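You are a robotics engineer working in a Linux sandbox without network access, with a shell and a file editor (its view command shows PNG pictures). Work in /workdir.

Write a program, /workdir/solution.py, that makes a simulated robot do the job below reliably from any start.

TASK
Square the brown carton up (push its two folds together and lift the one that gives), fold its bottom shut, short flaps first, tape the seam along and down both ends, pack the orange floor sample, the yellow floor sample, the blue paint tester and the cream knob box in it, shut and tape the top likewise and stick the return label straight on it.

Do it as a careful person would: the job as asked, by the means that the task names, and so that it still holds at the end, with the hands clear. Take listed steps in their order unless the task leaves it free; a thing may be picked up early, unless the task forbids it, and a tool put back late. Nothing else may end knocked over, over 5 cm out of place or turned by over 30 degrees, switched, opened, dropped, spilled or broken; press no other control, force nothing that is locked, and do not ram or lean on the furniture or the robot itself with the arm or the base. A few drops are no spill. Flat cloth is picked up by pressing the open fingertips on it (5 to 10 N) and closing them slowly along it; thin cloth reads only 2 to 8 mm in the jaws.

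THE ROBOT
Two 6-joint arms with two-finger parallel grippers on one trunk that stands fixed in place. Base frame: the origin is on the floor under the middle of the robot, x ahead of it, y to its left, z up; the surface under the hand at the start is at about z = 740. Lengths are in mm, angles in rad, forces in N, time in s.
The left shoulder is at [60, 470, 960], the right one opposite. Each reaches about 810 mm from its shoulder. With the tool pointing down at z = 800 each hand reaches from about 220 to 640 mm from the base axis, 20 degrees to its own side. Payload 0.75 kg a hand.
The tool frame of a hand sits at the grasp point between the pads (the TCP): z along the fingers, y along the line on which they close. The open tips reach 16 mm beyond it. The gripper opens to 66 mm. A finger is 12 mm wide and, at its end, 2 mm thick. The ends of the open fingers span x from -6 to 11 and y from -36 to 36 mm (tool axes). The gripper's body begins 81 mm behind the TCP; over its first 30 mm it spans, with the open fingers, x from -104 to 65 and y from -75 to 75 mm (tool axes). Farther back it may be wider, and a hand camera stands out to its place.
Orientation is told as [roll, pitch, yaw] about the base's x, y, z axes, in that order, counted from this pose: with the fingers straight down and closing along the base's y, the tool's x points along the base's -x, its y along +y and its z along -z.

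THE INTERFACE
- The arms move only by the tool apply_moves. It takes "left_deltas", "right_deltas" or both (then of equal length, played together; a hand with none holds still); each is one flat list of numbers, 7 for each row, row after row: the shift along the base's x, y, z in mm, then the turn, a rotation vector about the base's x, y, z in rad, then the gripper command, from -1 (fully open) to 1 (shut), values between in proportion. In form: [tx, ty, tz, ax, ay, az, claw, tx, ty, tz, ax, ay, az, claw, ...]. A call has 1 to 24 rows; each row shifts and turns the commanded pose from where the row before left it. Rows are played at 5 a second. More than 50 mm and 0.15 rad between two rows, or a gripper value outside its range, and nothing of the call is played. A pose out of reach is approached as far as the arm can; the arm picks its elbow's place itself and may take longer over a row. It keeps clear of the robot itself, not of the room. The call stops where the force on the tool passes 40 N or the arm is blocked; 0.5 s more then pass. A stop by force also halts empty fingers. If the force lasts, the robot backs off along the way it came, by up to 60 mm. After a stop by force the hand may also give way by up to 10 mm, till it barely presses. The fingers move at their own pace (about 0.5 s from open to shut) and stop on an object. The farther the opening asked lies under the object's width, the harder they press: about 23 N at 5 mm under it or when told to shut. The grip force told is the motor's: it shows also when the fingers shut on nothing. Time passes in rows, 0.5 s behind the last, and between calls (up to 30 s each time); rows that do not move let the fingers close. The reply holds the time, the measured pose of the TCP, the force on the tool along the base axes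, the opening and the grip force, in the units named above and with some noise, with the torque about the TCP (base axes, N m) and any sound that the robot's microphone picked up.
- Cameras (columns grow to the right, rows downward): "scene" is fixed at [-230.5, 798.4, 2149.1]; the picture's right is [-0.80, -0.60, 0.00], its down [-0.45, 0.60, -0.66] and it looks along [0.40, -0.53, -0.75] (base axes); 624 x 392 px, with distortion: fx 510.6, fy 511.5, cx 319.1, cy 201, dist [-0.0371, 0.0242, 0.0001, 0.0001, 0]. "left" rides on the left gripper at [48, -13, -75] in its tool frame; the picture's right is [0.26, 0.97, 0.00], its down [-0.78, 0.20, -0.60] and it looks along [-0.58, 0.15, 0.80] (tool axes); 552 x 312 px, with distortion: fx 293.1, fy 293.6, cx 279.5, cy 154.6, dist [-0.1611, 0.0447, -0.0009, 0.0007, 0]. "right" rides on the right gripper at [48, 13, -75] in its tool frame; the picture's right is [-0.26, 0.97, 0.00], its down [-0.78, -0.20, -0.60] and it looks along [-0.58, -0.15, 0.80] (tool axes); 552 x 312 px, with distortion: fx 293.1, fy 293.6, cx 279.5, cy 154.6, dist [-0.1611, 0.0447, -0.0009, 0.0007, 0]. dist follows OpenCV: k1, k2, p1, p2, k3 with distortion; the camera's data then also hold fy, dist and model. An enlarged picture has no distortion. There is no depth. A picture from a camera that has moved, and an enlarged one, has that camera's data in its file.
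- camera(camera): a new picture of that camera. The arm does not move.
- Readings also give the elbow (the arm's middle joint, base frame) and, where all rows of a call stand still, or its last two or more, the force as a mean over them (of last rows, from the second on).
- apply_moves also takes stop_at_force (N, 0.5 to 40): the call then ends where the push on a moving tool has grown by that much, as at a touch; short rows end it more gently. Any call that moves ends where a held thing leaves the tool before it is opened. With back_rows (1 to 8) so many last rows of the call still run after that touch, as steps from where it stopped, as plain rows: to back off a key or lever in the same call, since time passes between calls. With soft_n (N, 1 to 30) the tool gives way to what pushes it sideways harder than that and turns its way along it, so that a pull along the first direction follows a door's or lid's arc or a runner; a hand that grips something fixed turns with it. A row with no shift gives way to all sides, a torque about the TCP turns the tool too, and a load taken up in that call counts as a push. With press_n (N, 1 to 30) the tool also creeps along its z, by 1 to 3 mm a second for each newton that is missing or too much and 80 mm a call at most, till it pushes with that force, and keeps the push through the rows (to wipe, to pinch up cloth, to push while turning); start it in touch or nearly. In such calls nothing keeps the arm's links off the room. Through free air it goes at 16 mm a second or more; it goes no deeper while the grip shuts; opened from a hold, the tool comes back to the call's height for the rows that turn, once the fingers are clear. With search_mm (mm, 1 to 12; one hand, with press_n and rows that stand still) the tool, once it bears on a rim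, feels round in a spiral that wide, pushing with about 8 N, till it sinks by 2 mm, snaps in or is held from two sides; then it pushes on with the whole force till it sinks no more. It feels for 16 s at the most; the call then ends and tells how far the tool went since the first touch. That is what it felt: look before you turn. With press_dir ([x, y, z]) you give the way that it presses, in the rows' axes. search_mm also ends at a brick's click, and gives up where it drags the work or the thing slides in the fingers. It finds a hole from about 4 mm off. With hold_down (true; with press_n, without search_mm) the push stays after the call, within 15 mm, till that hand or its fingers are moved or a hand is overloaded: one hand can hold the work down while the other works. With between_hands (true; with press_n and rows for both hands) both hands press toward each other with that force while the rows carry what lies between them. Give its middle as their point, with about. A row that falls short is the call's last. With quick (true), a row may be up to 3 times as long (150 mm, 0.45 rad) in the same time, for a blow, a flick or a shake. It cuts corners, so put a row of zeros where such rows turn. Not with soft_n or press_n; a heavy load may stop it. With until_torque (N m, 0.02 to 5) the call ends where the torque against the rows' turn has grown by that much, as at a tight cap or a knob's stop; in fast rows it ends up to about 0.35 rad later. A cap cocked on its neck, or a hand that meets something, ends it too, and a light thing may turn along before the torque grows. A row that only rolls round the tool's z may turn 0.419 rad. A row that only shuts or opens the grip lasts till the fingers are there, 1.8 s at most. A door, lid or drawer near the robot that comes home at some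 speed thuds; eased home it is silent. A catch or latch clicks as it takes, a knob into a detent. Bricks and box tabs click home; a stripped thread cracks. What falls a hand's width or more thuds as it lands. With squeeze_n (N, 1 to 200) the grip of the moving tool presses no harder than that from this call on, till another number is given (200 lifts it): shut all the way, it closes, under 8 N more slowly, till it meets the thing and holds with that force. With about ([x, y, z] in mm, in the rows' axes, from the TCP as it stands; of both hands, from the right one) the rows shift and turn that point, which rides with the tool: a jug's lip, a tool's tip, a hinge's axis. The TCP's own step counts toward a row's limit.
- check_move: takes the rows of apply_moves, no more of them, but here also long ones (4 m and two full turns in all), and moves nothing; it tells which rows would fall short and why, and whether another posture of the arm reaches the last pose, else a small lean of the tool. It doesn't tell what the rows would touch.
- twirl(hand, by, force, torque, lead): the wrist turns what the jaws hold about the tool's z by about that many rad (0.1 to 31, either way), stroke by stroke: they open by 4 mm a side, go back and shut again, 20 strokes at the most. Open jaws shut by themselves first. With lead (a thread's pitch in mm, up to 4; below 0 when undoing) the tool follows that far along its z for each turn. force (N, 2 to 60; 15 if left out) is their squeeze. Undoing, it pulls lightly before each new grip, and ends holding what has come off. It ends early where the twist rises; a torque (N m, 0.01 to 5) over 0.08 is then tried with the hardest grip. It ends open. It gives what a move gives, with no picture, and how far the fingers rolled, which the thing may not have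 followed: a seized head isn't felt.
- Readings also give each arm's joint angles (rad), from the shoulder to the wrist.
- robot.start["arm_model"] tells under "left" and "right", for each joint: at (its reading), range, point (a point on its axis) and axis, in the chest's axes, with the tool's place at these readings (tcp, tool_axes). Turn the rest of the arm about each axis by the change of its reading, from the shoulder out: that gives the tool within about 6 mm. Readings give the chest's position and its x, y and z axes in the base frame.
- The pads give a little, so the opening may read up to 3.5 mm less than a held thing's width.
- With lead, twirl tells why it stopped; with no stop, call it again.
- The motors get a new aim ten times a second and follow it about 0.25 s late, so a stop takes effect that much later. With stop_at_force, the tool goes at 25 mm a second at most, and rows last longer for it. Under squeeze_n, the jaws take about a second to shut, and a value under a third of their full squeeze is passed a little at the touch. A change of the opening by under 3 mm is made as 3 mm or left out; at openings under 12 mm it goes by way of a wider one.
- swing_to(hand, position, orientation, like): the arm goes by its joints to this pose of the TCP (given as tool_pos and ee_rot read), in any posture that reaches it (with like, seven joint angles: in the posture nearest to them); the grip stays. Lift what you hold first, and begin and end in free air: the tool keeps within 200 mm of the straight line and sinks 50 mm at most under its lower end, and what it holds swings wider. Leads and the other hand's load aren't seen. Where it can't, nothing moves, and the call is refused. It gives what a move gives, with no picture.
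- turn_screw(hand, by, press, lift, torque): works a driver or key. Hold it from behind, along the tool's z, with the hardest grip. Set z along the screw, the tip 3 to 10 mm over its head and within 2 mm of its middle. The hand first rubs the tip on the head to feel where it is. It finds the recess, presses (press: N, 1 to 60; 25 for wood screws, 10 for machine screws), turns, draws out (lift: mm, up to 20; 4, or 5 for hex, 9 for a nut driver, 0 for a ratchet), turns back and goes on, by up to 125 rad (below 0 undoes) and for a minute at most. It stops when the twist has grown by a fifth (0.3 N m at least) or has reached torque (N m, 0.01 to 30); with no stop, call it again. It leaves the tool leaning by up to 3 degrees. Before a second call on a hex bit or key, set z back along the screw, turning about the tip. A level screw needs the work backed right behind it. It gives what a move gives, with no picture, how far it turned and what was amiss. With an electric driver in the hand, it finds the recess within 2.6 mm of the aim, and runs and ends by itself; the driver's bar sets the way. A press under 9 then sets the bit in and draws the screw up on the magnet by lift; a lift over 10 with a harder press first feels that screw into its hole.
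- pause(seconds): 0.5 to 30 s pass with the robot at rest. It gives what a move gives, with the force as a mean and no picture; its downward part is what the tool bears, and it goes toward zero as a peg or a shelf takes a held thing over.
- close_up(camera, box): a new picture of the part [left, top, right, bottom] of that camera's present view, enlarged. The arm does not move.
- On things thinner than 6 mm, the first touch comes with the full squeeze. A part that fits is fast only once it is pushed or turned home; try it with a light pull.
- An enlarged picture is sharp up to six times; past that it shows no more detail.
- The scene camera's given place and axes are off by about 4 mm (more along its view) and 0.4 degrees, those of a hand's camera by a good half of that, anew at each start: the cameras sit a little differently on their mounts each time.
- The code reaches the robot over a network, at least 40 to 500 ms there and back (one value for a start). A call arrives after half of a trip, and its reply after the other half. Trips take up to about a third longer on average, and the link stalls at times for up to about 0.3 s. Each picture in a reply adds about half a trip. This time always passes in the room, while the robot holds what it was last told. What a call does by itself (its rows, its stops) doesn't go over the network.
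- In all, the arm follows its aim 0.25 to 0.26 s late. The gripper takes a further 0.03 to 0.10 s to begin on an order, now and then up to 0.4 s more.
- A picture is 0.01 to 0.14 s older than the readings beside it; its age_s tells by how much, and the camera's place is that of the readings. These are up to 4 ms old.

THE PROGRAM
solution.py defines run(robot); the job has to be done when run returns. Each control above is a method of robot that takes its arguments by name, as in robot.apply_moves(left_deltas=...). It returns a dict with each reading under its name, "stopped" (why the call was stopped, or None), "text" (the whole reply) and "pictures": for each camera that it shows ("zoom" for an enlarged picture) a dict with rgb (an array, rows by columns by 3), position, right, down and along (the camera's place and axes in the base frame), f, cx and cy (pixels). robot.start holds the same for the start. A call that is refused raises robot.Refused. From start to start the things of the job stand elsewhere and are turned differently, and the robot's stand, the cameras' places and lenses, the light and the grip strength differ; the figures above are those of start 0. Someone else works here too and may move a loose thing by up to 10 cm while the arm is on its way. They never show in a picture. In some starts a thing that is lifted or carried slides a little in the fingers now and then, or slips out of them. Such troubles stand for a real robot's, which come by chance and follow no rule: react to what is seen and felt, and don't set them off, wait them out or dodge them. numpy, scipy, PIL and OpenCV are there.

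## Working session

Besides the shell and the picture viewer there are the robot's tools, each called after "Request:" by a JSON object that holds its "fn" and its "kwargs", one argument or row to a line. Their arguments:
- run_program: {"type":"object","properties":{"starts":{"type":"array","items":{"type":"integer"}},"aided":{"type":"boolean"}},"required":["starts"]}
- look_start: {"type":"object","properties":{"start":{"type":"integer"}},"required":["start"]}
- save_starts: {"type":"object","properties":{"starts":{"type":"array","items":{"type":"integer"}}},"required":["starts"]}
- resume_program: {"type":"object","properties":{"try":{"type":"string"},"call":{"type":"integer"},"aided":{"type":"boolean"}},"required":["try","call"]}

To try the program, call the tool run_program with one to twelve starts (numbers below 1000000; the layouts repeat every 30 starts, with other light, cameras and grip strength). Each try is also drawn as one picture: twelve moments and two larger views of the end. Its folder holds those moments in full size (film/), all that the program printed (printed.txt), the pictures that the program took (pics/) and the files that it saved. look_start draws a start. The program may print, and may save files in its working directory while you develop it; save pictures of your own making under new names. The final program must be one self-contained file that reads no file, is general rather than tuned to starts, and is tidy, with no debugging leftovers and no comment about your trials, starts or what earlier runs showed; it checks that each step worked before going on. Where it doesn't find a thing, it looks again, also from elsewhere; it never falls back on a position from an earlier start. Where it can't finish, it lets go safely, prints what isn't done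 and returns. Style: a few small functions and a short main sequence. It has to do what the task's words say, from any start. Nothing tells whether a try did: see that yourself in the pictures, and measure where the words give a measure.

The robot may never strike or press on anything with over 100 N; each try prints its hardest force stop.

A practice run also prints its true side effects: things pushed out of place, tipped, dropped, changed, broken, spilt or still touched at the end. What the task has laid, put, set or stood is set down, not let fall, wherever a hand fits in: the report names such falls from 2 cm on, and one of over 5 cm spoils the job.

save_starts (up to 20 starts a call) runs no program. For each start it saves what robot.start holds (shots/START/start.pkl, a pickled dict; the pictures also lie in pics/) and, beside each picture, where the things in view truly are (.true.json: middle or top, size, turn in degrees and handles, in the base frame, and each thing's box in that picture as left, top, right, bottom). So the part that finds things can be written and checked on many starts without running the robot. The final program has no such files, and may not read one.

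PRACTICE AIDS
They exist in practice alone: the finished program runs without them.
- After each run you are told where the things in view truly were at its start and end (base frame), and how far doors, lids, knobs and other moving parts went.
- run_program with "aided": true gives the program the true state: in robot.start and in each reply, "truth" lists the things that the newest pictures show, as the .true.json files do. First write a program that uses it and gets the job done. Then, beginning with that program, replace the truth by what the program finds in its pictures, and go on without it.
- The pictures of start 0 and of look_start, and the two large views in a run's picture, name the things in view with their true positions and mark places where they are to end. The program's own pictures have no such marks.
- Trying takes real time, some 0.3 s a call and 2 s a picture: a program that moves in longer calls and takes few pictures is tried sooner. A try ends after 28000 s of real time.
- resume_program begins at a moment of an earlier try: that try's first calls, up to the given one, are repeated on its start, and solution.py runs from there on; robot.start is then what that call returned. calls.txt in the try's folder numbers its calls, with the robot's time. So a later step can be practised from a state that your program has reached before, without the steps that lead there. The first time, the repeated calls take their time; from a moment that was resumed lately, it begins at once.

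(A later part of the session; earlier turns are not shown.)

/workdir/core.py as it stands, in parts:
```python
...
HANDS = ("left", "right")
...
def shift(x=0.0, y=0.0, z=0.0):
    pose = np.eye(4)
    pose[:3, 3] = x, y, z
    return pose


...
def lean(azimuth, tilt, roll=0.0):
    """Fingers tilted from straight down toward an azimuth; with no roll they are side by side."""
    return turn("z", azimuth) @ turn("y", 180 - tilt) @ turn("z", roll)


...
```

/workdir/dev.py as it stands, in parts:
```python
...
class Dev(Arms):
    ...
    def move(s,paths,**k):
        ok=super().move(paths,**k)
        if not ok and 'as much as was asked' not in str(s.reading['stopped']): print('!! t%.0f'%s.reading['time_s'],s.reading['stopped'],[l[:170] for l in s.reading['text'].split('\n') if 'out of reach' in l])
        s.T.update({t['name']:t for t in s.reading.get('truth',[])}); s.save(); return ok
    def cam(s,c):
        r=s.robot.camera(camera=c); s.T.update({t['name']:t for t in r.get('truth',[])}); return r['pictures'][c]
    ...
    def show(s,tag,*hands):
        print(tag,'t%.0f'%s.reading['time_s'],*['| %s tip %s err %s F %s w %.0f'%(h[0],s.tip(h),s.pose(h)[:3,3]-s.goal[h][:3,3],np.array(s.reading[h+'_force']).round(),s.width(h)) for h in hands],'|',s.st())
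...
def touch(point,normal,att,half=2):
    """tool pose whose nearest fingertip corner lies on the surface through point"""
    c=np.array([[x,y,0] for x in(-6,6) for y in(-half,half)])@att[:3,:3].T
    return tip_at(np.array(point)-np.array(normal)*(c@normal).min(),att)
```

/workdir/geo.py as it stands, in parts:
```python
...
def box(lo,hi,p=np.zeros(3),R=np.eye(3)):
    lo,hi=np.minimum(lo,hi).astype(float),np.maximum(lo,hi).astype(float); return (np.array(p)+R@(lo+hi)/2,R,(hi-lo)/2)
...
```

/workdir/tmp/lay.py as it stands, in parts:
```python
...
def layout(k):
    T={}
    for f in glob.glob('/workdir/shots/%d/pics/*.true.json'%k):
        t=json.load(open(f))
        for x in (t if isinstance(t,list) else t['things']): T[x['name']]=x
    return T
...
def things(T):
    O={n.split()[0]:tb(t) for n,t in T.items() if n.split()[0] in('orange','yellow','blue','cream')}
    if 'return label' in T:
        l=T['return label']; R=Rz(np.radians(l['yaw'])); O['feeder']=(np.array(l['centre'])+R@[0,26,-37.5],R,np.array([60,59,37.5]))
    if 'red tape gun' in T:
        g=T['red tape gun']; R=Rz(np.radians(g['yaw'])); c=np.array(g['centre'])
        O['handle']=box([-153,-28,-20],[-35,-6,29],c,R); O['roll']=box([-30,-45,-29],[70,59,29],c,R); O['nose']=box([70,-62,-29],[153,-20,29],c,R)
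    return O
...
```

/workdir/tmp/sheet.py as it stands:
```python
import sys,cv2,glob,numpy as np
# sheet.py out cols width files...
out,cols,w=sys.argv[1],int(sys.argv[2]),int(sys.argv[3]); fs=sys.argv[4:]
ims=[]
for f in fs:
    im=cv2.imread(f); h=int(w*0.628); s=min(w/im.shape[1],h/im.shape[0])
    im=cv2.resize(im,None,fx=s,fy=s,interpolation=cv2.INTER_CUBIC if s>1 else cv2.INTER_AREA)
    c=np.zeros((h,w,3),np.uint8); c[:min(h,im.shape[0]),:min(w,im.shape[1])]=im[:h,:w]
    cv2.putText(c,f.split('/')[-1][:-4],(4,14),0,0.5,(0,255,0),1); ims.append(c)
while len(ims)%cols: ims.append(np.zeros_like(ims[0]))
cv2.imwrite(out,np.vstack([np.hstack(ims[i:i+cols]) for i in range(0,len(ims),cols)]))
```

Request:
{"fn": "resume_program", "kwargs": {
  "try": "049_start20",
  "call": 79,
  "aided": true
}}

```text
start 20: the program ran to its end; ended at 183 s after 12 calls; force stops 0; side effects: none; picture: runs/051_start20/film.png
truly, at the start (base frame, mm): brown carton middle [428.0, 70.0, 742.0], turned -90.0 degrees; orange floor sample middle [304.0, 298.0, 750.0], turned 29.0 degrees; brown carton inside top [383.0, 70.0, 823.0], turned -90.0 degrees; yellow floor sample middle [416.0, 275.0, 750.0], turned -92.0 degrees; blue paint tester middle [637.0, 248.0, 760.0], turned 18.0 degrees; cream knob box middle [484.0, 366.0, 759.0], turned -83.0 degrees; return label middle [648.0, -200.0, 815.0], turned -90.0 degrees; brown carton back bottom flap middle [337.0, -90.0, 751.0], turned to 0.0 degrees (shut 90.0, open 0.0); brown carton front bottom flap middle [337.0, 70.0, 742.0], turned to 0.0 degrees (shut 90.0, open 0.0); brown carton back wall middle [428.0, -90.0, 751.0], turned to 178.0 degrees (shut 90.0, open 0.0); brown carton left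 bottom flap middle [341.0, 100.0, 748.0], turned to 0.0 degrees (shut 90.0, open 0.0); brown carton left wall middle [428.0, 100.0, 748.0], turned to 2.0 degrees (shut 90.0, open 0.0); brown carton left top flap middle [515.0, 100.0, 748.0], turned to 0.0 degrees (shut 90.0, open 0.0); brown carton back top flap middle [519.0, -90.0, 751.0], turned to 0.0 degrees (shut 90.0, open 0.0); brown carton front top flap middle [519.0, 70.0, 742.0], turned to 0.0 degrees (shut 90.0, open 0.0); red tape gun middle [452.0, -318.0, 769.0], turned 5.0 degrees
truly, at the end (base frame, mm): brown carton middle [312.0, -46.0, 871.0], turned -90.0 degrees; orange floor sample middle [304.0, 298.0, 750.0], turned 29.0 degrees; brown carton inside top [394.0, -46.0, 916.0], turned -90.0 degrees; yellow floor sample middle [416.0, 275.0, 750.0], turned -92.0 degrees; blue paint tester middle [637.0, 248.0, 760.0], turned 18.0 degrees; cream knob box middle [484.0, 366.0, 759.0], turned -83.0 degrees; return label middle [648.0, -200.0, 815.0], turned -90.0 degrees; brown carton right bottom flap middle [395.0, -120.0, 916.0], turned to 93.6 degrees (shut 90.0, open 0.0); brown carton left bottom flap middle [394.0, 23.0, 916.0], turned to 93.6 degrees (shut 90.0, open 0.0); brown carton front bottom flap middle [313.0, -46.0, 963.0], turned to 0.3 degrees (shut 90.0, open 0.0); brown carton right wall middle [394.0, -160.0, 871.0], turned to 88.2 degrees (shut 90.0, open 0.0); brown carton left wall middle [395.0, 63.0, 871.0], turned to 88.2 degrees (shut 90.0, open 0.0); brown carton back bottom flap middle [500.0, -52.0, 955.0], turned to -36.4 degrees (shut 90.0, open 0.0); brown carton back wall middle [476.0, -51.0, 871.0], turned to 91.8 degrees (shut 90.0, open 0.0); brown carton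 left top flap middle [395.0, 63.0, 784.0], turned to -0.2 degrees (shut 90.0, open 0.0); brown carton back top flap middle [476.0, -51.0, 780.0], turned to 0.8 degrees (shut 90.0, open 0.0)
truly, parts that move: brown carton back bottom flap turns from 90 (shut) to 0 (open) degrees: 0 at the start, -36.4 to 0 on the way, -36.4 at the end; brown carton front bottom flap turns from 90 (shut) to 0 (open) degrees: 0 at the start, 0 to 0.3 on the way, 0.3 at the end; brown carton back wall turns from 90 (shut) to 0 (open) degrees: 178 at the start, 91.7 to 178 on the way, 91.8 at the end; brown carton left bottom flap turns from 90 (shut) to 0 (open) degrees: 0 at the start, 0 to 157.4 on the way, 93.6 at the end; brown carton left wall turns from 90 (shut) to 0 (open) degrees: 2 at the start, 2 to 88.3 on the way, 88.2 at the end; brown carton left top flap turns from 90 (shut) to 0 (open) degrees: 0 at the start, -0.2 to 0 on the way, -0.2 at the end; brown carton back top flap turns from 90 (shut) to 0 (open) degrees: 0 at the start, 0 to 3 on the way, 0.8 at the end; brown carton front top flap turns from 90 (shut) to 0 (open) degrees: 0 at the start, -1.1 to 1.2 on the way, 1.1 at the end
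near t156 | l tip [396.6  26.8 961.4] err [-0.5 -0.   5.4] F [ 1. -0.  2.] w 0 | r tip [ 396.1 -125.2  960.2] err [-1.  -0.3  4.2] F [ 1. -1.  2.] w 0 | [312.0, -46.0, 871.0] -90.0 90  bbf:-36 ftf:1 lbf:67 lw:88 rbf:72 rw:88
110 t159 | l tip [396.4  21.2 904.4] err [-0.5  4.6 -4.5] F [-7.  5.  4.] w 0 | r tip [ 397.7 -119.8  904.6] err [ 0.8 -5.2 -4.3] F [-3. -2.  3.] w 0 | [316.0, -46.0, 871.0] -90.0 90  bbf:-36 btf:3 ftf:-1 lbf:116 lw:88 rbf:116 rw:88
130 t161 | l tip [396.7  26.1 891.5] err [-0.2  4.4 -3.6] F [-5.  2.  1.] w 0 | r tip [ 397.9 -124.   890.5] err [ 0.9 -4.3 -4.6] F [-3. -1.  1.] w 0 | [315.0, -46.0, 871.0] -90.0 90  bbf:-36 btf:2 lbf:135 lw:88 rbf:136 rw:88
140 t162 | l tip [396.5  30.1 885.9] err [-0.4  4.1 -2.9] F [-5.  2.  1.] w 0 | r tip [ 398.8 -129.   884.7] err [ 1.8 -5.  -4. ] F [-4. -1.  1.] w 0 | [315.0, -46.0, 871.0] -90.0 90  bbf:-36 btf:2 lbf:145 lw:88 rbf:146 rw:88
150 t163 | l tip [396.8  36.2 880.8] err [-0.2  4.7 -2.4] F [-5.  4. -0.] w 0 | r tip [ 399.8 -135.   880.3] err [ 2.7 -5.6 -2.9] F [-6. -1.  2.] w 0 | [315.0, -46.0, 871.0] -90.0 90  bbf:-36 btf:2 lbf:155 lw:88 rbf:155 rw:88
160 t164 | l tip [394.6  37.3 880. ] err [-2.4 -0.1  1.3] F [-5.  1.  2.] w 0 | r tip [ 397.6 -136.1  879.8] err [ 0.5 -0.7  1.1] F [-4.  2.  4.] w 0 | [312.0, -46.0, 871.0] -90.0 90  bbf:-36 ftf:1 lbf:157 lw:88 rbf:157 rw:88
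held t167 | l tip [394.6  37.4 879.9] err [-2.4 -0.   1.2] F [-4.  1.  3.] w 0 | r tip [ 397.7 -136.2  879.7] err [ 0.6 -0.7  1. ] F [-3.  2.  3.] w 0 | [313.0, -46.0, 871.0] -90.0 90  bbf:-36 ftf:1 lbf:157 lw:88 rbf:157 rw:88
free t171 | l tip [397.9  28.4 983.8] err [ 1.   0.4 -5.7] F [ 0.  0. -3.] w 0 | r tip [ 398.8 -124.6  984.5] err [ 1.8  1.4 -5. ] F [ 2.  1. -4.] w 0 | [312.0, -46.0, 871.0] -90.0 90  bbf:-36 ftf:1 lbf:94 lw:88 rbf:94
later t183 | [312.0, -46.0, 871.0] -90.0 90  bbf:-36 lbf:94 lw:88 rbf:94 rw:88
```

```bash
cd /workdir
tail -1 runs/051_start20/calls.txt; cat > solution.py <<'E'
import sys
sys.path.insert(0,'/workdir')
from dev import *
SG={'left':1,'right':-1}
S=shift(394,-49,918)
def N(h,phi): return np.array([-SG[h]*np.cos(np.radians(phi)),0,np.sin(np.radians(phi))])
def P(h,phi,r=55,off=0):
    s,c=np.sin(np.radians(phi)),np.cos(np.radians(phi)); n=N(h,phi)
    return S@touch(np.array([-SG[h]*(80-r*s),SG[h]*np.interp(phi,(0,60),(-16,3)),3.5+r*c])+n*(3+off),n,lean(-90*SG[h],45,180) if h=='right' else lean(-80,45,180))
def run(robot):
    a=Dev(robot)
    a.move({h:[shift(0,SG[h]*40,70)@a.goal[h]] for h in HANDS})
    a.move({'left':[shift(z=90)@P('left',0,55,30),P('left',0,55,30)],'right':[shift(z=90)@P('right',0,55,70),P('right',0,55,70)]}); a.show('near',*HANDS)
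    a.move({'left':[P('left',0,55,20)],'right':[P('right',0,55,16)]},step=8,free=False); a.show('near',*HANDS)
    for part in ((0,10),(20,30),(40,50),(60,70),(80,90),(95,)):
        a.move({h:[P(h,p) for p in part] for h in HANDS},push={h:[-N(h,p)*np.interp(p,(0,40),(1.5,3.3)) for p in part] for h in HANDS},step=5,free=False); a.show(part[-1],*HANDS)
    a.move({h:[a.goal[h]] for h in HANDS},wait=10,free=False); a.cam('scene')
    a.move({h:[P(h,70),P(h,50),shift(z=50)@P(h,40)] for h in HANDS},push={h:[0,0,0] for h in HANDS},step=10); a.show('free',*HANDS)
    a.move({h:[shift(0,SG[h]*100,40)@a.goal[h]] for h in HANDS}); a.cam('scene')
E
```

```text
91 182.7 s apply_moves
```

Request:
{"fn": "resume_program", "kwargs": {
  "try": "051_start20",
  "call": 91,
  "aided": true
}}

```text
start 20: the program ran to its end; ended at 204 s after 14 calls; force stops 0; side effects: none; picture: runs/052_start20/film.png
truly, at the start (base frame, mm): brown carton middle [428.0, 70.0, 742.0], turned -90.0 degrees; orange floor sample middle [304.0, 298.0, 750.0], turned 29.0 degrees; brown carton inside top [383.0, 70.0, 823.0], turned -90.0 degrees; yellow floor sample middle [416.0, 275.0, 750.0], turned -92.0 degrees; blue paint tester middle [637.0, 248.0, 760.0], turned 18.0 degrees; cream knob box middle [484.0, 366.0, 759.0], turned -83.0 degrees; return label middle [648.0, -200.0, 815.0], turned -90.0 degrees; brown carton back bottom flap middle [337.0, -90.0, 751.0], turned to 0.0 degrees (shut 90.0, open 0.0); brown carton front bottom flap middle [337.0, 70.0, 742.0], turned to 0.0 degrees (shut 90.0, open 0.0); brown carton back wall middle [428.0, -90.0, 751.0], turned to 178.0 degrees (shut 90.0, open 0.0); brown carton left bottom flap middle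 [341.0, 100.0, 748.0], turned to 0.0 degrees (shut 90.0, open 0.0); brown carton left wall middle [428.0, 100.0, 748.0], turned to 2.0 degrees (shut 90.0, open 0.0); brown carton left top flap middle [515.0, 100.0, 748.0], turned to 0.0 degrees (shut 90.0, open 0.0); brown carton back top flap middle [519.0, -90.0, 751.0], turned to 0.0 degrees (shut 90.0, open 0.0); brown carton front top flap middle [519.0, 70.0, 742.0], turned to 0.0 degrees (shut 90.0, open 0.0); red tape gun middle [452.0, -318.0, 769.0], turned 5.0 degrees
truly, at the end (base frame, mm): brown carton middle [368.0, -34.0, 871.0], turned -104.0 degrees; orange floor sample middle [304.0, 298.0, 750.0], turned 29.0 degrees; brown carton inside top [448.0, -54.0, 916.0], turned -104.0 degrees; yellow floor sample middle [416.0, 275.0, 750.0], turned -92.0 degrees; blue paint tester middle [637.0, 248.0, 760.0], turned 18.0 degrees; cream knob box middle [484.0, 366.0, 759.0], turned -83.0 degrees; return label middle [648.0, -200.0, 815.0], turned -90.0 degrees; brown carton front bottom flap middle [372.0, -35.0, 963.0], turned to 5.1 degrees (shut 90.0, open 0.0); brown carton back bottom flap middle [514.0, -75.0, 961.0], turned to 18.4 degrees (shut 90.0, open 0.0); brown carton right bottom flap middle [431.0, -125.0, 916.0], turned to 93.3 degrees (shut 90.0, open 0.0); brown carton left bottom flap middle [464.0, 13.0, 916.0], turned to 93.4 degrees (shut 90.0, open 0.0); brown carton back wall middle [526.0, -78.0, 871.0], turned to 91.4 degrees (shut 90.0, open 0.0); brown carton left wall middle [474.0, 52.0, 871.0], turned to 88.6 degrees (shut 90.0, open 0.0); brown carton front top flap middle [368.0, -34.0, 780.0], turned to 0.1 degrees (shut 90.0, open 0.0); brown carton left top flap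 middle [474.0, 53.0, 784.0], turned to -0.2 degrees (shut 90.0, open 0.0); red tape gun middle [452.0, -318.0, 769.0], turned 5.0 degrees
truly, parts that move: brown carton back bottom flap turns from 90 (shut) to 0 (open) degrees: 0 at the start, -36.4 to 54.3 on the way, 18.4 at the end; brown carton front bottom flap turns from 90 (shut) to 0 (open) degrees: 0 at the start, 0 to 16.9 on the way, 5.1 at the end; brown carton back wall turns from 90 (shut) to 0 (open) degrees: 178 at the start, 91 to 178 on the way, 91.4 at the end; brown carton left bottom flap turns from 90 (shut) to 0 (open) degrees: 0 at the start, 0 to 157.4 on the way, 93.4 at the end; brown carton left wall turns from 90 (shut) to 0 (open) degrees: 2 at the start, 2 to 89 on the way, 88.6 at the end; brown carton left top flap turns from 90 (shut) to 0 (open) degrees: 0 at the start, -0.2 to 0 on the way, -0.2 at the end; brown carton back top flap turns from 90 (shut) to 0 (open) degrees: 0 at the start, -0.5 to 8.6 on the way, 0.9 at the end; brown carton front top flap turns from 90 (shut) to 0 (open) degrees: 0 at the start, -2 to 1.2 on the way, 0.1 at the end
near t186 | l tip [274.1 -61.8 978.9] err [-4.3  3.2  2.4] F [-0. -2.  3.] w 0 | r tip [549.4 -34.1 964.8] err [  0.5  -1.  -11.6] F [14.  8.  0.] w 0 | [312.0, -46.0, 871.0] -90.0 90  bbf:-36 ftf:1 lbf:94 lw:88 rbf:94 rw:88
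near t188 | l tip [284.5 -66.9 974.5] err [-3.7 -1.8 -2. ] F [-5.  6. -1.] w 0 | r tip [501.8 -39.5 989.4] err [ 6.4 -6.7 12.6] F [12.  5.  4.] w 0 | [296.0, -48.0, 871.0] -92.0 90  bbf:-21 fbf:5 ftf:1 lbf:94 lw:89 rbf:94 rw:89
10 t191 | l tip [318.1 -64.  977.5] err [-0.6 -2.1  0.9] F [-7.  5.  1.] w 0 | r tip [468.  -36.1 986.7] err [-2.2 -0.1  9.8] F [9. 5. 2.] w 0 | [316.0, -44.0, 879.0] -92.0 93  bbf:24 btf:9 fbf:9 ftf:1 lbf:93 lw:88 rbf:94 rw:88
30 t192 | l tip [329.  -59.5 969.4] err [-6.9 -3.9 -2.8] F [-7.  5.  0.] w 0 | r tip [452.8 -45.6 978.8] err [ 0.2 -3.2  6.1] F [10.  5.  2.] w 0 | [327.0, -38.0, 871.0] -99.0 90  bbf:38 btf:3 fbf:13 ftf:1 lbf:93 lw:88 rbf:93 rw:88
50 t193 | l tip [337.6 -58.  963.5] err [-13.7  -8.7   1.2] F [-7.  1.  6.] w 0 | r tip [437.1 -53.  970.1] err [ 0.2 -4.2  7.5] F [9. 4. 2.] w 0 | [332.0, -39.0, 871.0] -99.0 90  bbf:54 btf:6 fbf:17 ftf:-2 lbf:93 lw:88 rbf:93 rw:88
70 t195 | l tip [363.7 -47.9 952.7] err [ 0.6 -1.7  5.2] F [-4.  2.  8.] w 0 | r tip [420.3 -55.4 953.4] err [-4.7 -3.4  5.9] F [7. 2. 3.] w 0 | [371.0, -34.0, 872.0] -104.0 90  bbf:18 btf:1 fbf:10 ftf:-2 lbf:93 lw:88 rbf:93 rw:88
90 t196 | l tip [367.6 -50.4 950.6] err [-1.5 -4.  21.4] F [-4.  7. 22.] w 0 | r tip [427.9 -59.7 952.4] err [ 8.1 -8.1 23.2] F [ 9.  1. 19.] w 0 | [367.0, -34.0, 871.0] -104.0 90  bbf:18 fbf:16 ftf:1 lbf:93 lw:88 rbf:93 rw:88
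95 t197 | l tip [368.6 -50.7 950.4] err [-0.9 -4.3 25.7] F [-5.  8. 25.] w 0 | r tip [429.6 -60.3 952.3] err [10.1 -8.7 27.7] F [ 8. -1. 21.] w 0 | [368.0, -34.0, 871.0] -104.0 90  bbf:18 fbf:16 lbf:93 lw:89 rbf:93 rw:89
free t203 | l tip [ 347.2  -53.6 1010.9] err [ 3.  -1.3 -6.9] F [-0. -0. -4.] w 0 | r tip [ 441.3  -47.1 1024. ] err [-3.  -1.5  5.6] F [ 1. -1. -4.] w 0 | [368.0, -34.0, 871.0] -104.0 90  bbf:18 fbf:5 lbf:93 lw:89 rbf:93
```

```bash
cd /workdir; ls -la tmp | head -70; grep -l gun runs/*/solution.py; sed -n 80,200p lib.py | grep -n "def "
```

```text
total 14732
drwxr-xr-x 4 agent agent    4096 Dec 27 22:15 .
drwxr-xr-x 8 agent agent    4096 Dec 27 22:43 ..
-rw-r--r-- 1 agent agent 1783450 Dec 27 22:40 a.png
-rw-r--r-- 1 agent agent 1535886 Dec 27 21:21 b.png
-rw-r--r-- 1 agent agent     414 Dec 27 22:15 c1.py
-rw-r--r-- 1 agent agent     750 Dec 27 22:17 c2.py
drwxr-xr-x 2 agent agent    4096 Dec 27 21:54 cmdlog
drwxr-xr-x 2 agent agent    4096 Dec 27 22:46 devlog
-rw-r--r-- 1 agent agent    1309 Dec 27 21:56 fitk.py
-rw-r--r-- 1 agent agent     804 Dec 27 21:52 fitplat.py
-rw-r--r-- 1 agent agent     784 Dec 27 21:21 g.py
-rw-r--r-- 1 agent agent    8981 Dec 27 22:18 klog.txt
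-rw-r--r-- 1 agent agent    1572 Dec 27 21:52 lay.py
-rw-r--r-- 1 agent agent 2346526 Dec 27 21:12 m0.png
-rw-r--r-- 1 agent agent 2303072 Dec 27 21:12 m12.png
-rw-r--r-- 1 agent agent 2419966 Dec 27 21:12 m18.png
-rw-r--r-- 1 agent agent 2376644 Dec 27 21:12 m24.png
-rw-r--r-- 1 agent agent 2240937 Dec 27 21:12 m6.png
-rw-r--r-- 1 agent agent     875 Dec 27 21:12 mont.py
-rw-r--r-- 1 agent agent     638 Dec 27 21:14 sheet.py
-rwxr-xr-x 1 agent agent     216 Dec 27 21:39 v.sh
runs/004_start14/solution.py
runs/017_start20/solution.py
runs/018_start20/solution.py
runs/019_start20/solution.py
runs/020_start20/solution.py
1:def fk(h,q,all=False):
5:def ik(h,p,R):
15:def reach(h,p,R):
19:def best_q(h,p,R,near=None):
23:def tip(p,R,side=0,w=66): return (np.array(p,float)-R@[2,side*w/2,16],R)
24:def lean(az,tilt,roll=0):
27:def _play(s,paths,grip={},hold=0,step=45,ang=0.14,**kw):
51:def _go(s,left=None,right=None,**kw):
53:def _transit(s,left=None,right=None,**kw):
65:def state(b,cams=('scene',),tag=''):
71:def _show(s,tag='',hands=('left','right')):
76:def ray(pic,uv):
80:def onz(pic,uv,z):
82:def ortho(pic,z,x=(100,900),y=(-750,600),s=1.0):
86:def ang(b):
89:def low_side(R): return 1 if R[2,1]<0 else -1
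90:def touch(b,h,p,R,side=0,w=66,depth=40,f=5):
95:def gun(b,c='scene'):
99:def _key(r): return '/workdir/tmp/cmdlog/%s.pkl'%'_'.join('%.0f'%v for v in list(r['left_tool_pos'])+list(r['right_tool_pos']))
101:def _init(s,robot):
115:def _play(s,*a,**k):
119:def extra(r): return [l for l in r['text'].split('\n') if not l.startswith(('left_','right_','chest','time_s','left joints','right joints'))]
120:def press(b,h,n,d=(0,0,-1),rows=6,**kw):
```

```bash
cd /workdir; ls runs/004*/pics runs/017*/pics runs/018*/pics runs/019*/pics runs/020*/pics| grep png | tr '\n' ' '; cat runs/019_start20/solution.py runs/020_start20/solution.py; python3 tmp/sheet.py tmp/a.png 3 520 $(ls runs/004*/pics/*.png | head -9)
```

```text
000_left.png 000_right.png 000_scene.png 002_scene.png 000_left.png 000_right.png 000_scene.png 005_right.png 007_right.png 009_scene.png 010_right.png 012_scene.png 013_right.png 015_scene.png 016_scene.png 017_zoom.png 020_scene.png 022_scene.png 031_scene.png 032_right.png 034_scene.png 036_scene.png 037_scene.png 038_zoom.png 040_scene.png 042_scene.png 044_scene.png 046_scene.png 047_scene.png 048_zoom.png 049_right.png 050_left.png 052_scene.png 053_scene.png 054_zoom.png 055_left.png 060_left.png 064_scene.png 068_scene.png 069_scene.png 070_zoom.png 074_scene.png 078_scene.png 079_scene.png 080_zoom.png 084_scene.png 088_scene.png 089_scene.png 090_zoom.png 061_left.png 065_scene.png 069_scene.png 070_scene.png 071_zoom.png 075_scene.png 079_scene.png 080_scene.png 081_zoom.png 085_scene.png 089_scene.png 090_scene.png 091_zoom.png import sys,os,pickle
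sys.path.insert(0,'/workdir')
from lib import *
def run(robot):
    b=Bot(robot); b.grip['right']=1
    R=lean(0,57,180); off=np.array([0,-33,207.])
    def at(y,z,a=0): Q=Rx(np.radians(a)); return (np.array([428,y,z+12])+Q@off,Q@R)
    for a,dz in ((0,-14),(25,-12),(-25,-12)):
        b.go(right=at(-170,800,a),step=15,hold=1)
        b.go(right=at(-170,752+dz,a),step=5,hold=3); b.show('press %d'%a,['right']); gun(b)
        b.go(right=at(-70,752+dz,a),step=6,hold=2); b.show('roll',['right']); print(b.r['right_torque'],[l for l in b.r['text'].split('\n') if 'sound' in l or 'hear' in l])
        b.go(right=at(-70,820,a),step=8,hold=2); b.show('lift',['right']); gun(b); zoom_at(b,'scene',[428,-120,780],70)
import sys,os,pickle
sys.path.insert(0,'/workdir')
from lib import *
def run(robot):
    b=Bot(robot); b.grip['right']=1
    R=lean(0,57,180); off=np.array([0,-33,207.])
    def at(y,z,a=0): Q=Rx(np.radians(a)); return (np.array([428,y,z+12-20])+Q@off,Q@R)
    for a,dz in ((0,-14),(25,-12),(-25,-12)):
        b.go(right=at(-170,800,a),step=15,hold=1)
        b.go(right=at(-170,752+dz,a),step=5,hold=3); b.show('press %d'%a,['right']); gun(b)
        b.go(right=at(-70,752+dz,a),step=6,hold=2); b.show('roll',['right']); print(b.r['right_torque'],[l for l in b.r['text'].split('\n') if 'sound' in l or 'hear' in l])
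        b.go(right=at(-70,820,a),step=8,hold=2); b.show('lift',['right']); gun(b); zoom_at(b,'scene',[428,-120,780],70)
```

View /workdir/tmp/a.png

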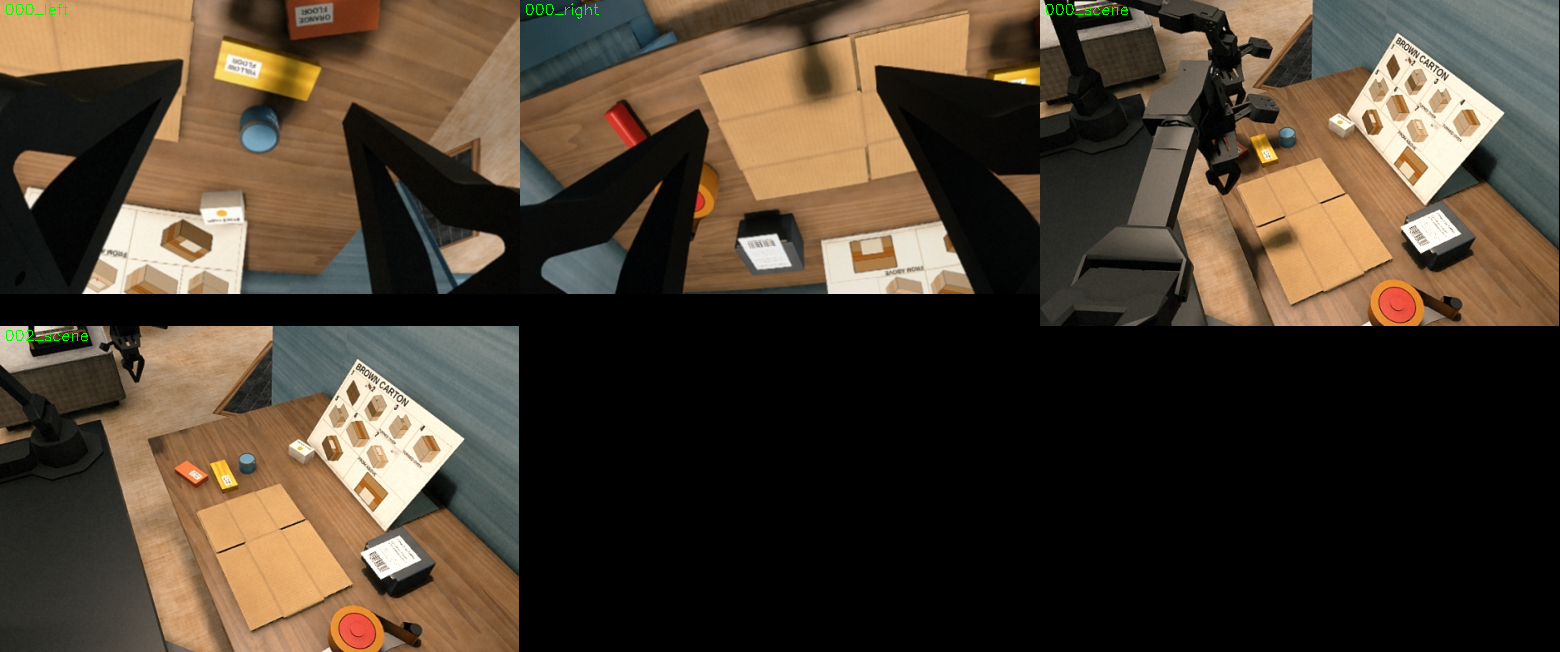

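```bash
cd /workdir; cat runs/017_start20/solution.py runs/018_start20/solution.py; python3 tmp/sheet.py tmp/a.png 3 620 runs/017*/pics/{005_right,007_right,017_zoom}.png runs/018*/pics/{048_zoom,050_left,054_zoom,055_left}.png runs/020*/pics/{061_left,071_zoom}.png
```

```text
import sys,os,pickle
sys.path.insert(0,'/workdir')
from lib import *
def run(robot):
    b=Bot(robot)
    G=Rz(np.radians(5)); g0=np.array([452,-318,740.])
    R=lean(5,0,0); p=g0+G@[-60,-17,14]
    b.go(left=([330,250,1050],R0))
    b.go(right=tip(p+[0,0,110],R),grip={'right':-0.6}); b.go(right=tip(p+[0,0,60],R),step=15,hold=2); b.cam('right')
    b.go(right=tip(p,R),step=10,hold=2); b.show('down',['right']); b.cam('right')
    b.go(right=tip(p,R),grip={'right':1},hold=4); b.show('grip',['right']); gun(b); b.cam('right')
    b.go(right=tip(p+[0,0,100],R),step=10,hold=3); b.show('up',['right']); gun(b); b.cam('right')
    b.go(right=tip(p+[0,0,250],R),step=20,hold=3); b.show('up',['right']); gun(b); zoom_at(b,'scene',p+[50,0,250],90)
    b.r=robot.pause(seconds=10); gun(b); print(b.r['text'])
import sys,os,pickle
sys.path.insert(0,'/workdir')
from lib import *
def run(robot):
    b=Bot(robot)
    R=lean(0,57,180)
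    b.go(left=tip([430,130,790],lean(-60,30)),right=([400,-300,1060],lean(5,0,0)))
    z1=touch(b,'left',[430,130,775],lean(-60,30)); b.go(left=tip([430,130,z1-10],lean(-60,30)),step=6,hold=2)
    b.play({'right':[([400,-260,1060],lean(5,0,a)) for a in(-40,-80,-120)]+[([420,-220,1040],lean(0,30,-150)),([428,-210,1020],R)]},hold=3); b.show('hang',['right']); gun(b); b.cam('right')
    b.go(right=([428,-210,930],R),step=4,stop_at_force=5); b.show('touch',['right']); gun(b)
    p=b.pose('right')[0]
    b.go(right=([428,-210,p[2]-5],R),step=4,hold=2); b.show('press',['right']); gun(b); zoom_at(b,'scene',[428,-150,780],70)
    for y in(-180,-150,-120,-90):
        b.go(right=([428,y,p[2]-5],R),step=6,hold=2); b.show('roll',['right']); gun(b); print(b.r['right_torque'])
    zoom_at(b,'scene',[428,-120,780],70); b.cam('right'); b.cam('left')
    b.go(right=([428,-90,p[2]+50],R),step=6,hold=2); b.show('lift',['right']); gun(b); zoom_at(b,'scene',[428,-120,780],70); b.cam('left'); print(b.r['text'][-300:])
```

View /workdir/tmp/a.png

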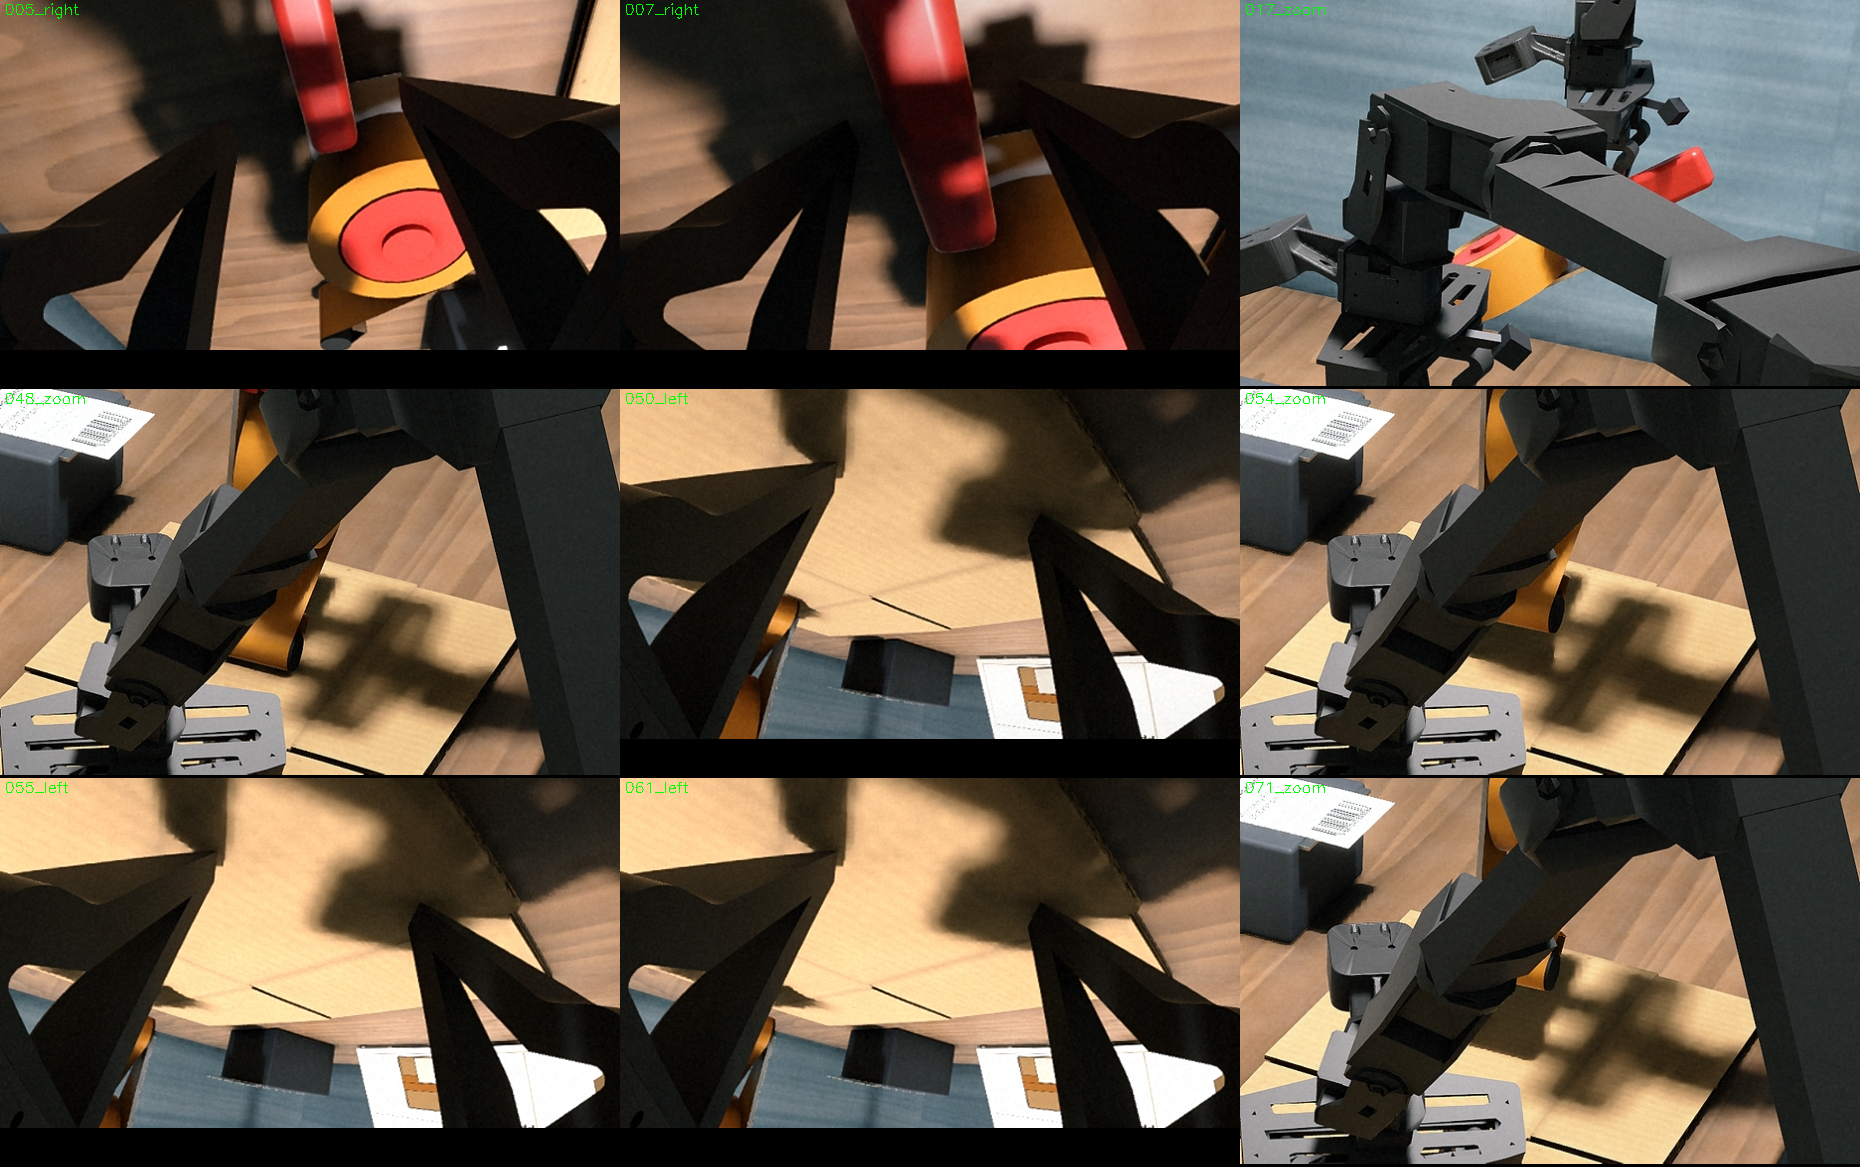

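```bash
cd /workdir; cat tmp/lay.py; python3 -c "
import json,glob
f=sorted(glob.glob('shots/0/pics/*scene.true.json'))[0]; d=json.load(open(f)); print(type(d)); print(json.dumps(d)[:2500])"
```

```text
import sys; sys.path.insert(0,'/workdir')
from geo import *
import json,glob
def layout(k):
    T={}
    for f in glob.glob('/workdir/shots/%d/pics/*.true.json'%k):
        t=json.load(open(f))
        for x in (t if isinstance(t,list) else t['things']): T[x['name']]=x
    return T
def tb(t):
    s=np.array(t['size'])/2; return (np.array(t['centre']),Rz(np.radians(t['yaw'])),s)
def things(T):
    O={n.split()[0]:tb(t) for n,t in T.items() if n.split()[0] in('orange','yellow','blue','cream')}
    if 'return label' in T:
        l=T['return label']; R=Rz(np.radians(l['yaw'])); O['feeder']=(np.array(l['centre'])+R@[0,26,-37.5],R,np.array([60,59,37.5]))
    if 'red tape gun' in T:
        g=T['red tape gun']; R=Rz(np.radians(g['yaw'])); c=np.array(g['centre'])
        O['handle']=box([-153,-28,-20],[-35,-6,29],c,R); O['roll']=box([-30,-45,-29],[70,59,29],c,R); O['nose']=box([70,-62,-29],[153,-20,29],c,R)
    return O
if __name__=='__main__':
  im=np.full((5*330,6*400,3),255,np.uint8)
  for k in range(30):
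    T=layout(k); O=things(T); c=T.get('brown carton')
    if c is None: print(k,'no carton',[n for n in T][:3]); continue
    R=Rz(np.radians(c['yaw'])); p=np.array(c['centre']); hook=p+R@[80,-130.5,0]
    F=box([-110,-130.5,-2],[270,130.5,10],p,R); first={}
    for s in range(0,200,5):
        for n,o in O.items():
            if n not in first and gap((F[0]+[s,0,0],F[1],F[2]),o)<0: first[n]=s
    print(k,'mid',(p+R@[80,0,0])[:2].round(),c['yaw'],'hook x %.0f'%hook[0],first,'missing',{'orange','yellow','blue','cream','feeder','roll'}-set(O) or '')
<class 'dict'>
{"time_s": 0.0, "things": [{"name": "brown carton", "centre": [374.0, -108.0, 742.0], "size": [220.0, 101.0, 4.0], "yaw": -79.0, "tilt": 0, "foot_top_z": [740.0, 743.0]}, {"name": "orange floor sample", "centre": [319.0, 172.0, 750.0], "size": [100.0, 50.0, 20.0], "yaw": -78.0, "tilt": 0, "foot_top_z": [740.0, 760.0]}, {"name": "brown carton inside", "top": [330.0, -116.0, 823.0], "size": [208.0, 148.0], "yaw": -79.0}, {"name": "yellow floor sample", "centre": [456.0, 93.0, 750.0], "size": [120.0, 48.0, 20.0], "yaw": 50.0, "tilt": 0, "foot_top_z": [740.0, 760.0], "box": [265, 248, 291, 268]}, {"name": "blue paint tester", "centre": [627.0, -150.0, 760.0], "size": [54.0, 54.0, 41.0], "yaw": -89.0, "tilt": 0, "foot_top_z": [740.0, 781.0], "box": [283, 188, 290, 198]}, {"name": "cream knob box", "centre": [635.0, 178.0, 759.0], "size": [70.0, 45.0, 38.0], "yaw": 91.0, "tilt": 0, "foot_top_z": [740.0, 778.0], "box": [214, 233, 239, 259]}, {"name": "return label", "centre": [678.0, -328.0, 815.0], "size": [76.0, 114.0, 0.0], "yaw": -93.0, "tilt": 0, "foot_top_z": [814.0, 816.0], "box": [291, 136, 327, 158]}, {"name": "brown carton back wall", "centre": [404.0, -265.0, 751.0], "moves": "turns", "axis": [-0.98, -0.19,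 0.0], "pivot": [425.0, -373.0, 749.0], "now": 178.0, "shut_open": [90.0, 0.0], "box": [332, 176, 382, 226]}, {"name": "brown carton back bottom flap", "centre": [315.0, -282.0, 751.0], "handles": [[290.0, -323.0, 751.0]], "moves": "turns", "axis": [0.19, -0.98, 0.0], "pivot": [355.0, -274.0, 751.0], "now": 0.0, "shut_open": [90.0, 0.0], "box": [358, 185, 402, 234]}, {"name": "brown carton front bottom flap", "centre": [284.0, -125.0, 742.0], "handles": [[246.0, -96.0, 742.0]], "moves": "turns", "axis": [-0.19, 0.98, 0.0], "pivot": [324.0, -117.0, 742.0], "now": 0.0, "shut_open": [90.0, 0.0], "box": [339, 224, 385, 270]}, {"name": "brown carton back top flap", "centre": [494.0, -247.0, 751.0], "handles": [[526.0, -241.0, 751.0]], "moves": "turns", "axis": [-0.19, 0.98, 0.0], "pivot": [454.0, -255.0, 751.0], "now": 0.0, "shut_open": [90.0, 0.0], "box": [315, 170, 356, 215]}, {"name": "brown carton left wall", "centre": [368.0, -78.0, 748.0], "moves": "turns", "axis": [-0.98, -0.19, 0.0], "pivot": [383.0, -157.0, 749.0], "now": 2.0, "shut_open": [90.0, 0.0], "box": [312, 216, 357, 261]}, {"name": "brown carton left bottom flap", "centre": [282.0, -95.0, 748.0], "handles": [[256.0, -126.0, 749.0]], "moves": "turns", "axis": [0.19, -0.98, 0.03], "pivot":
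```

```bash
cd /workdir; cat > tmp/plan.py <<'E'
import sys; sys.path.insert(0,'/workdir/tmp'); sys.path.insert(0,'/workdir')
from lay import *
W,H=330,215; im=np.full((5*H,6*W,3),255,np.uint8); names=set()
col={'orange':(0,120,255),'yellow':(0,210,230),'blue':(255,100,0),'cream':(150,170,190),'feeder':(60,60,60),'handle':(0,0,255),'roll':(0,0,200),'nose':(0,0,150)}
for k in range(30):
    T=layout(k); O=things(T); ox,oy=k%6*W,k//6*H; names|=set(T)
    px=lambda p:(int(ox+(560-p[1])*0.27),int(oy+(900-p[0])*0.27))
    for x in(200,300,400,500,600): cv2.line(im,px((x,560)),px((x,-640)),(225,225,225))
    for y in(-400,-200,0,200,400): cv2.line(im,px((150,y)),px((850,y)),(225,225,225) if y else (150,150,150))
    c=T.get('brown carton')
    if c: O['carton']=box([-110,-130.5,-2],[270,130.5,10],np.array(c['centre']),Rz(np.radians(c['yaw'])))
    for n,(p,R,s) in O.items():
        cv2.polylines(im,[np.array([px(p+R@(s*[i,j,0])) for i,j in((1,1),(1,-1),(-1,-1),(-1,1))])],True,col.get(n,(40,90,140)),2)
    cv2.putText(im,str(k),(ox+3,oy+16),0,0.6,(0,0,0),2); cv2.rectangle(im,(ox,oy),(ox+W,oy+H),(0,0,0))
cv2.imwrite('/workdir/tmp/a.png',im); print([n for n in names if 'carton' not in n])
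E
python3 tmp/plan.py
```

```text
['label feeder', 'orange floor sample', 'return label', 'cream knob box', 'red tape gun', 'yellow floor sample', 'blue paint tester']
```

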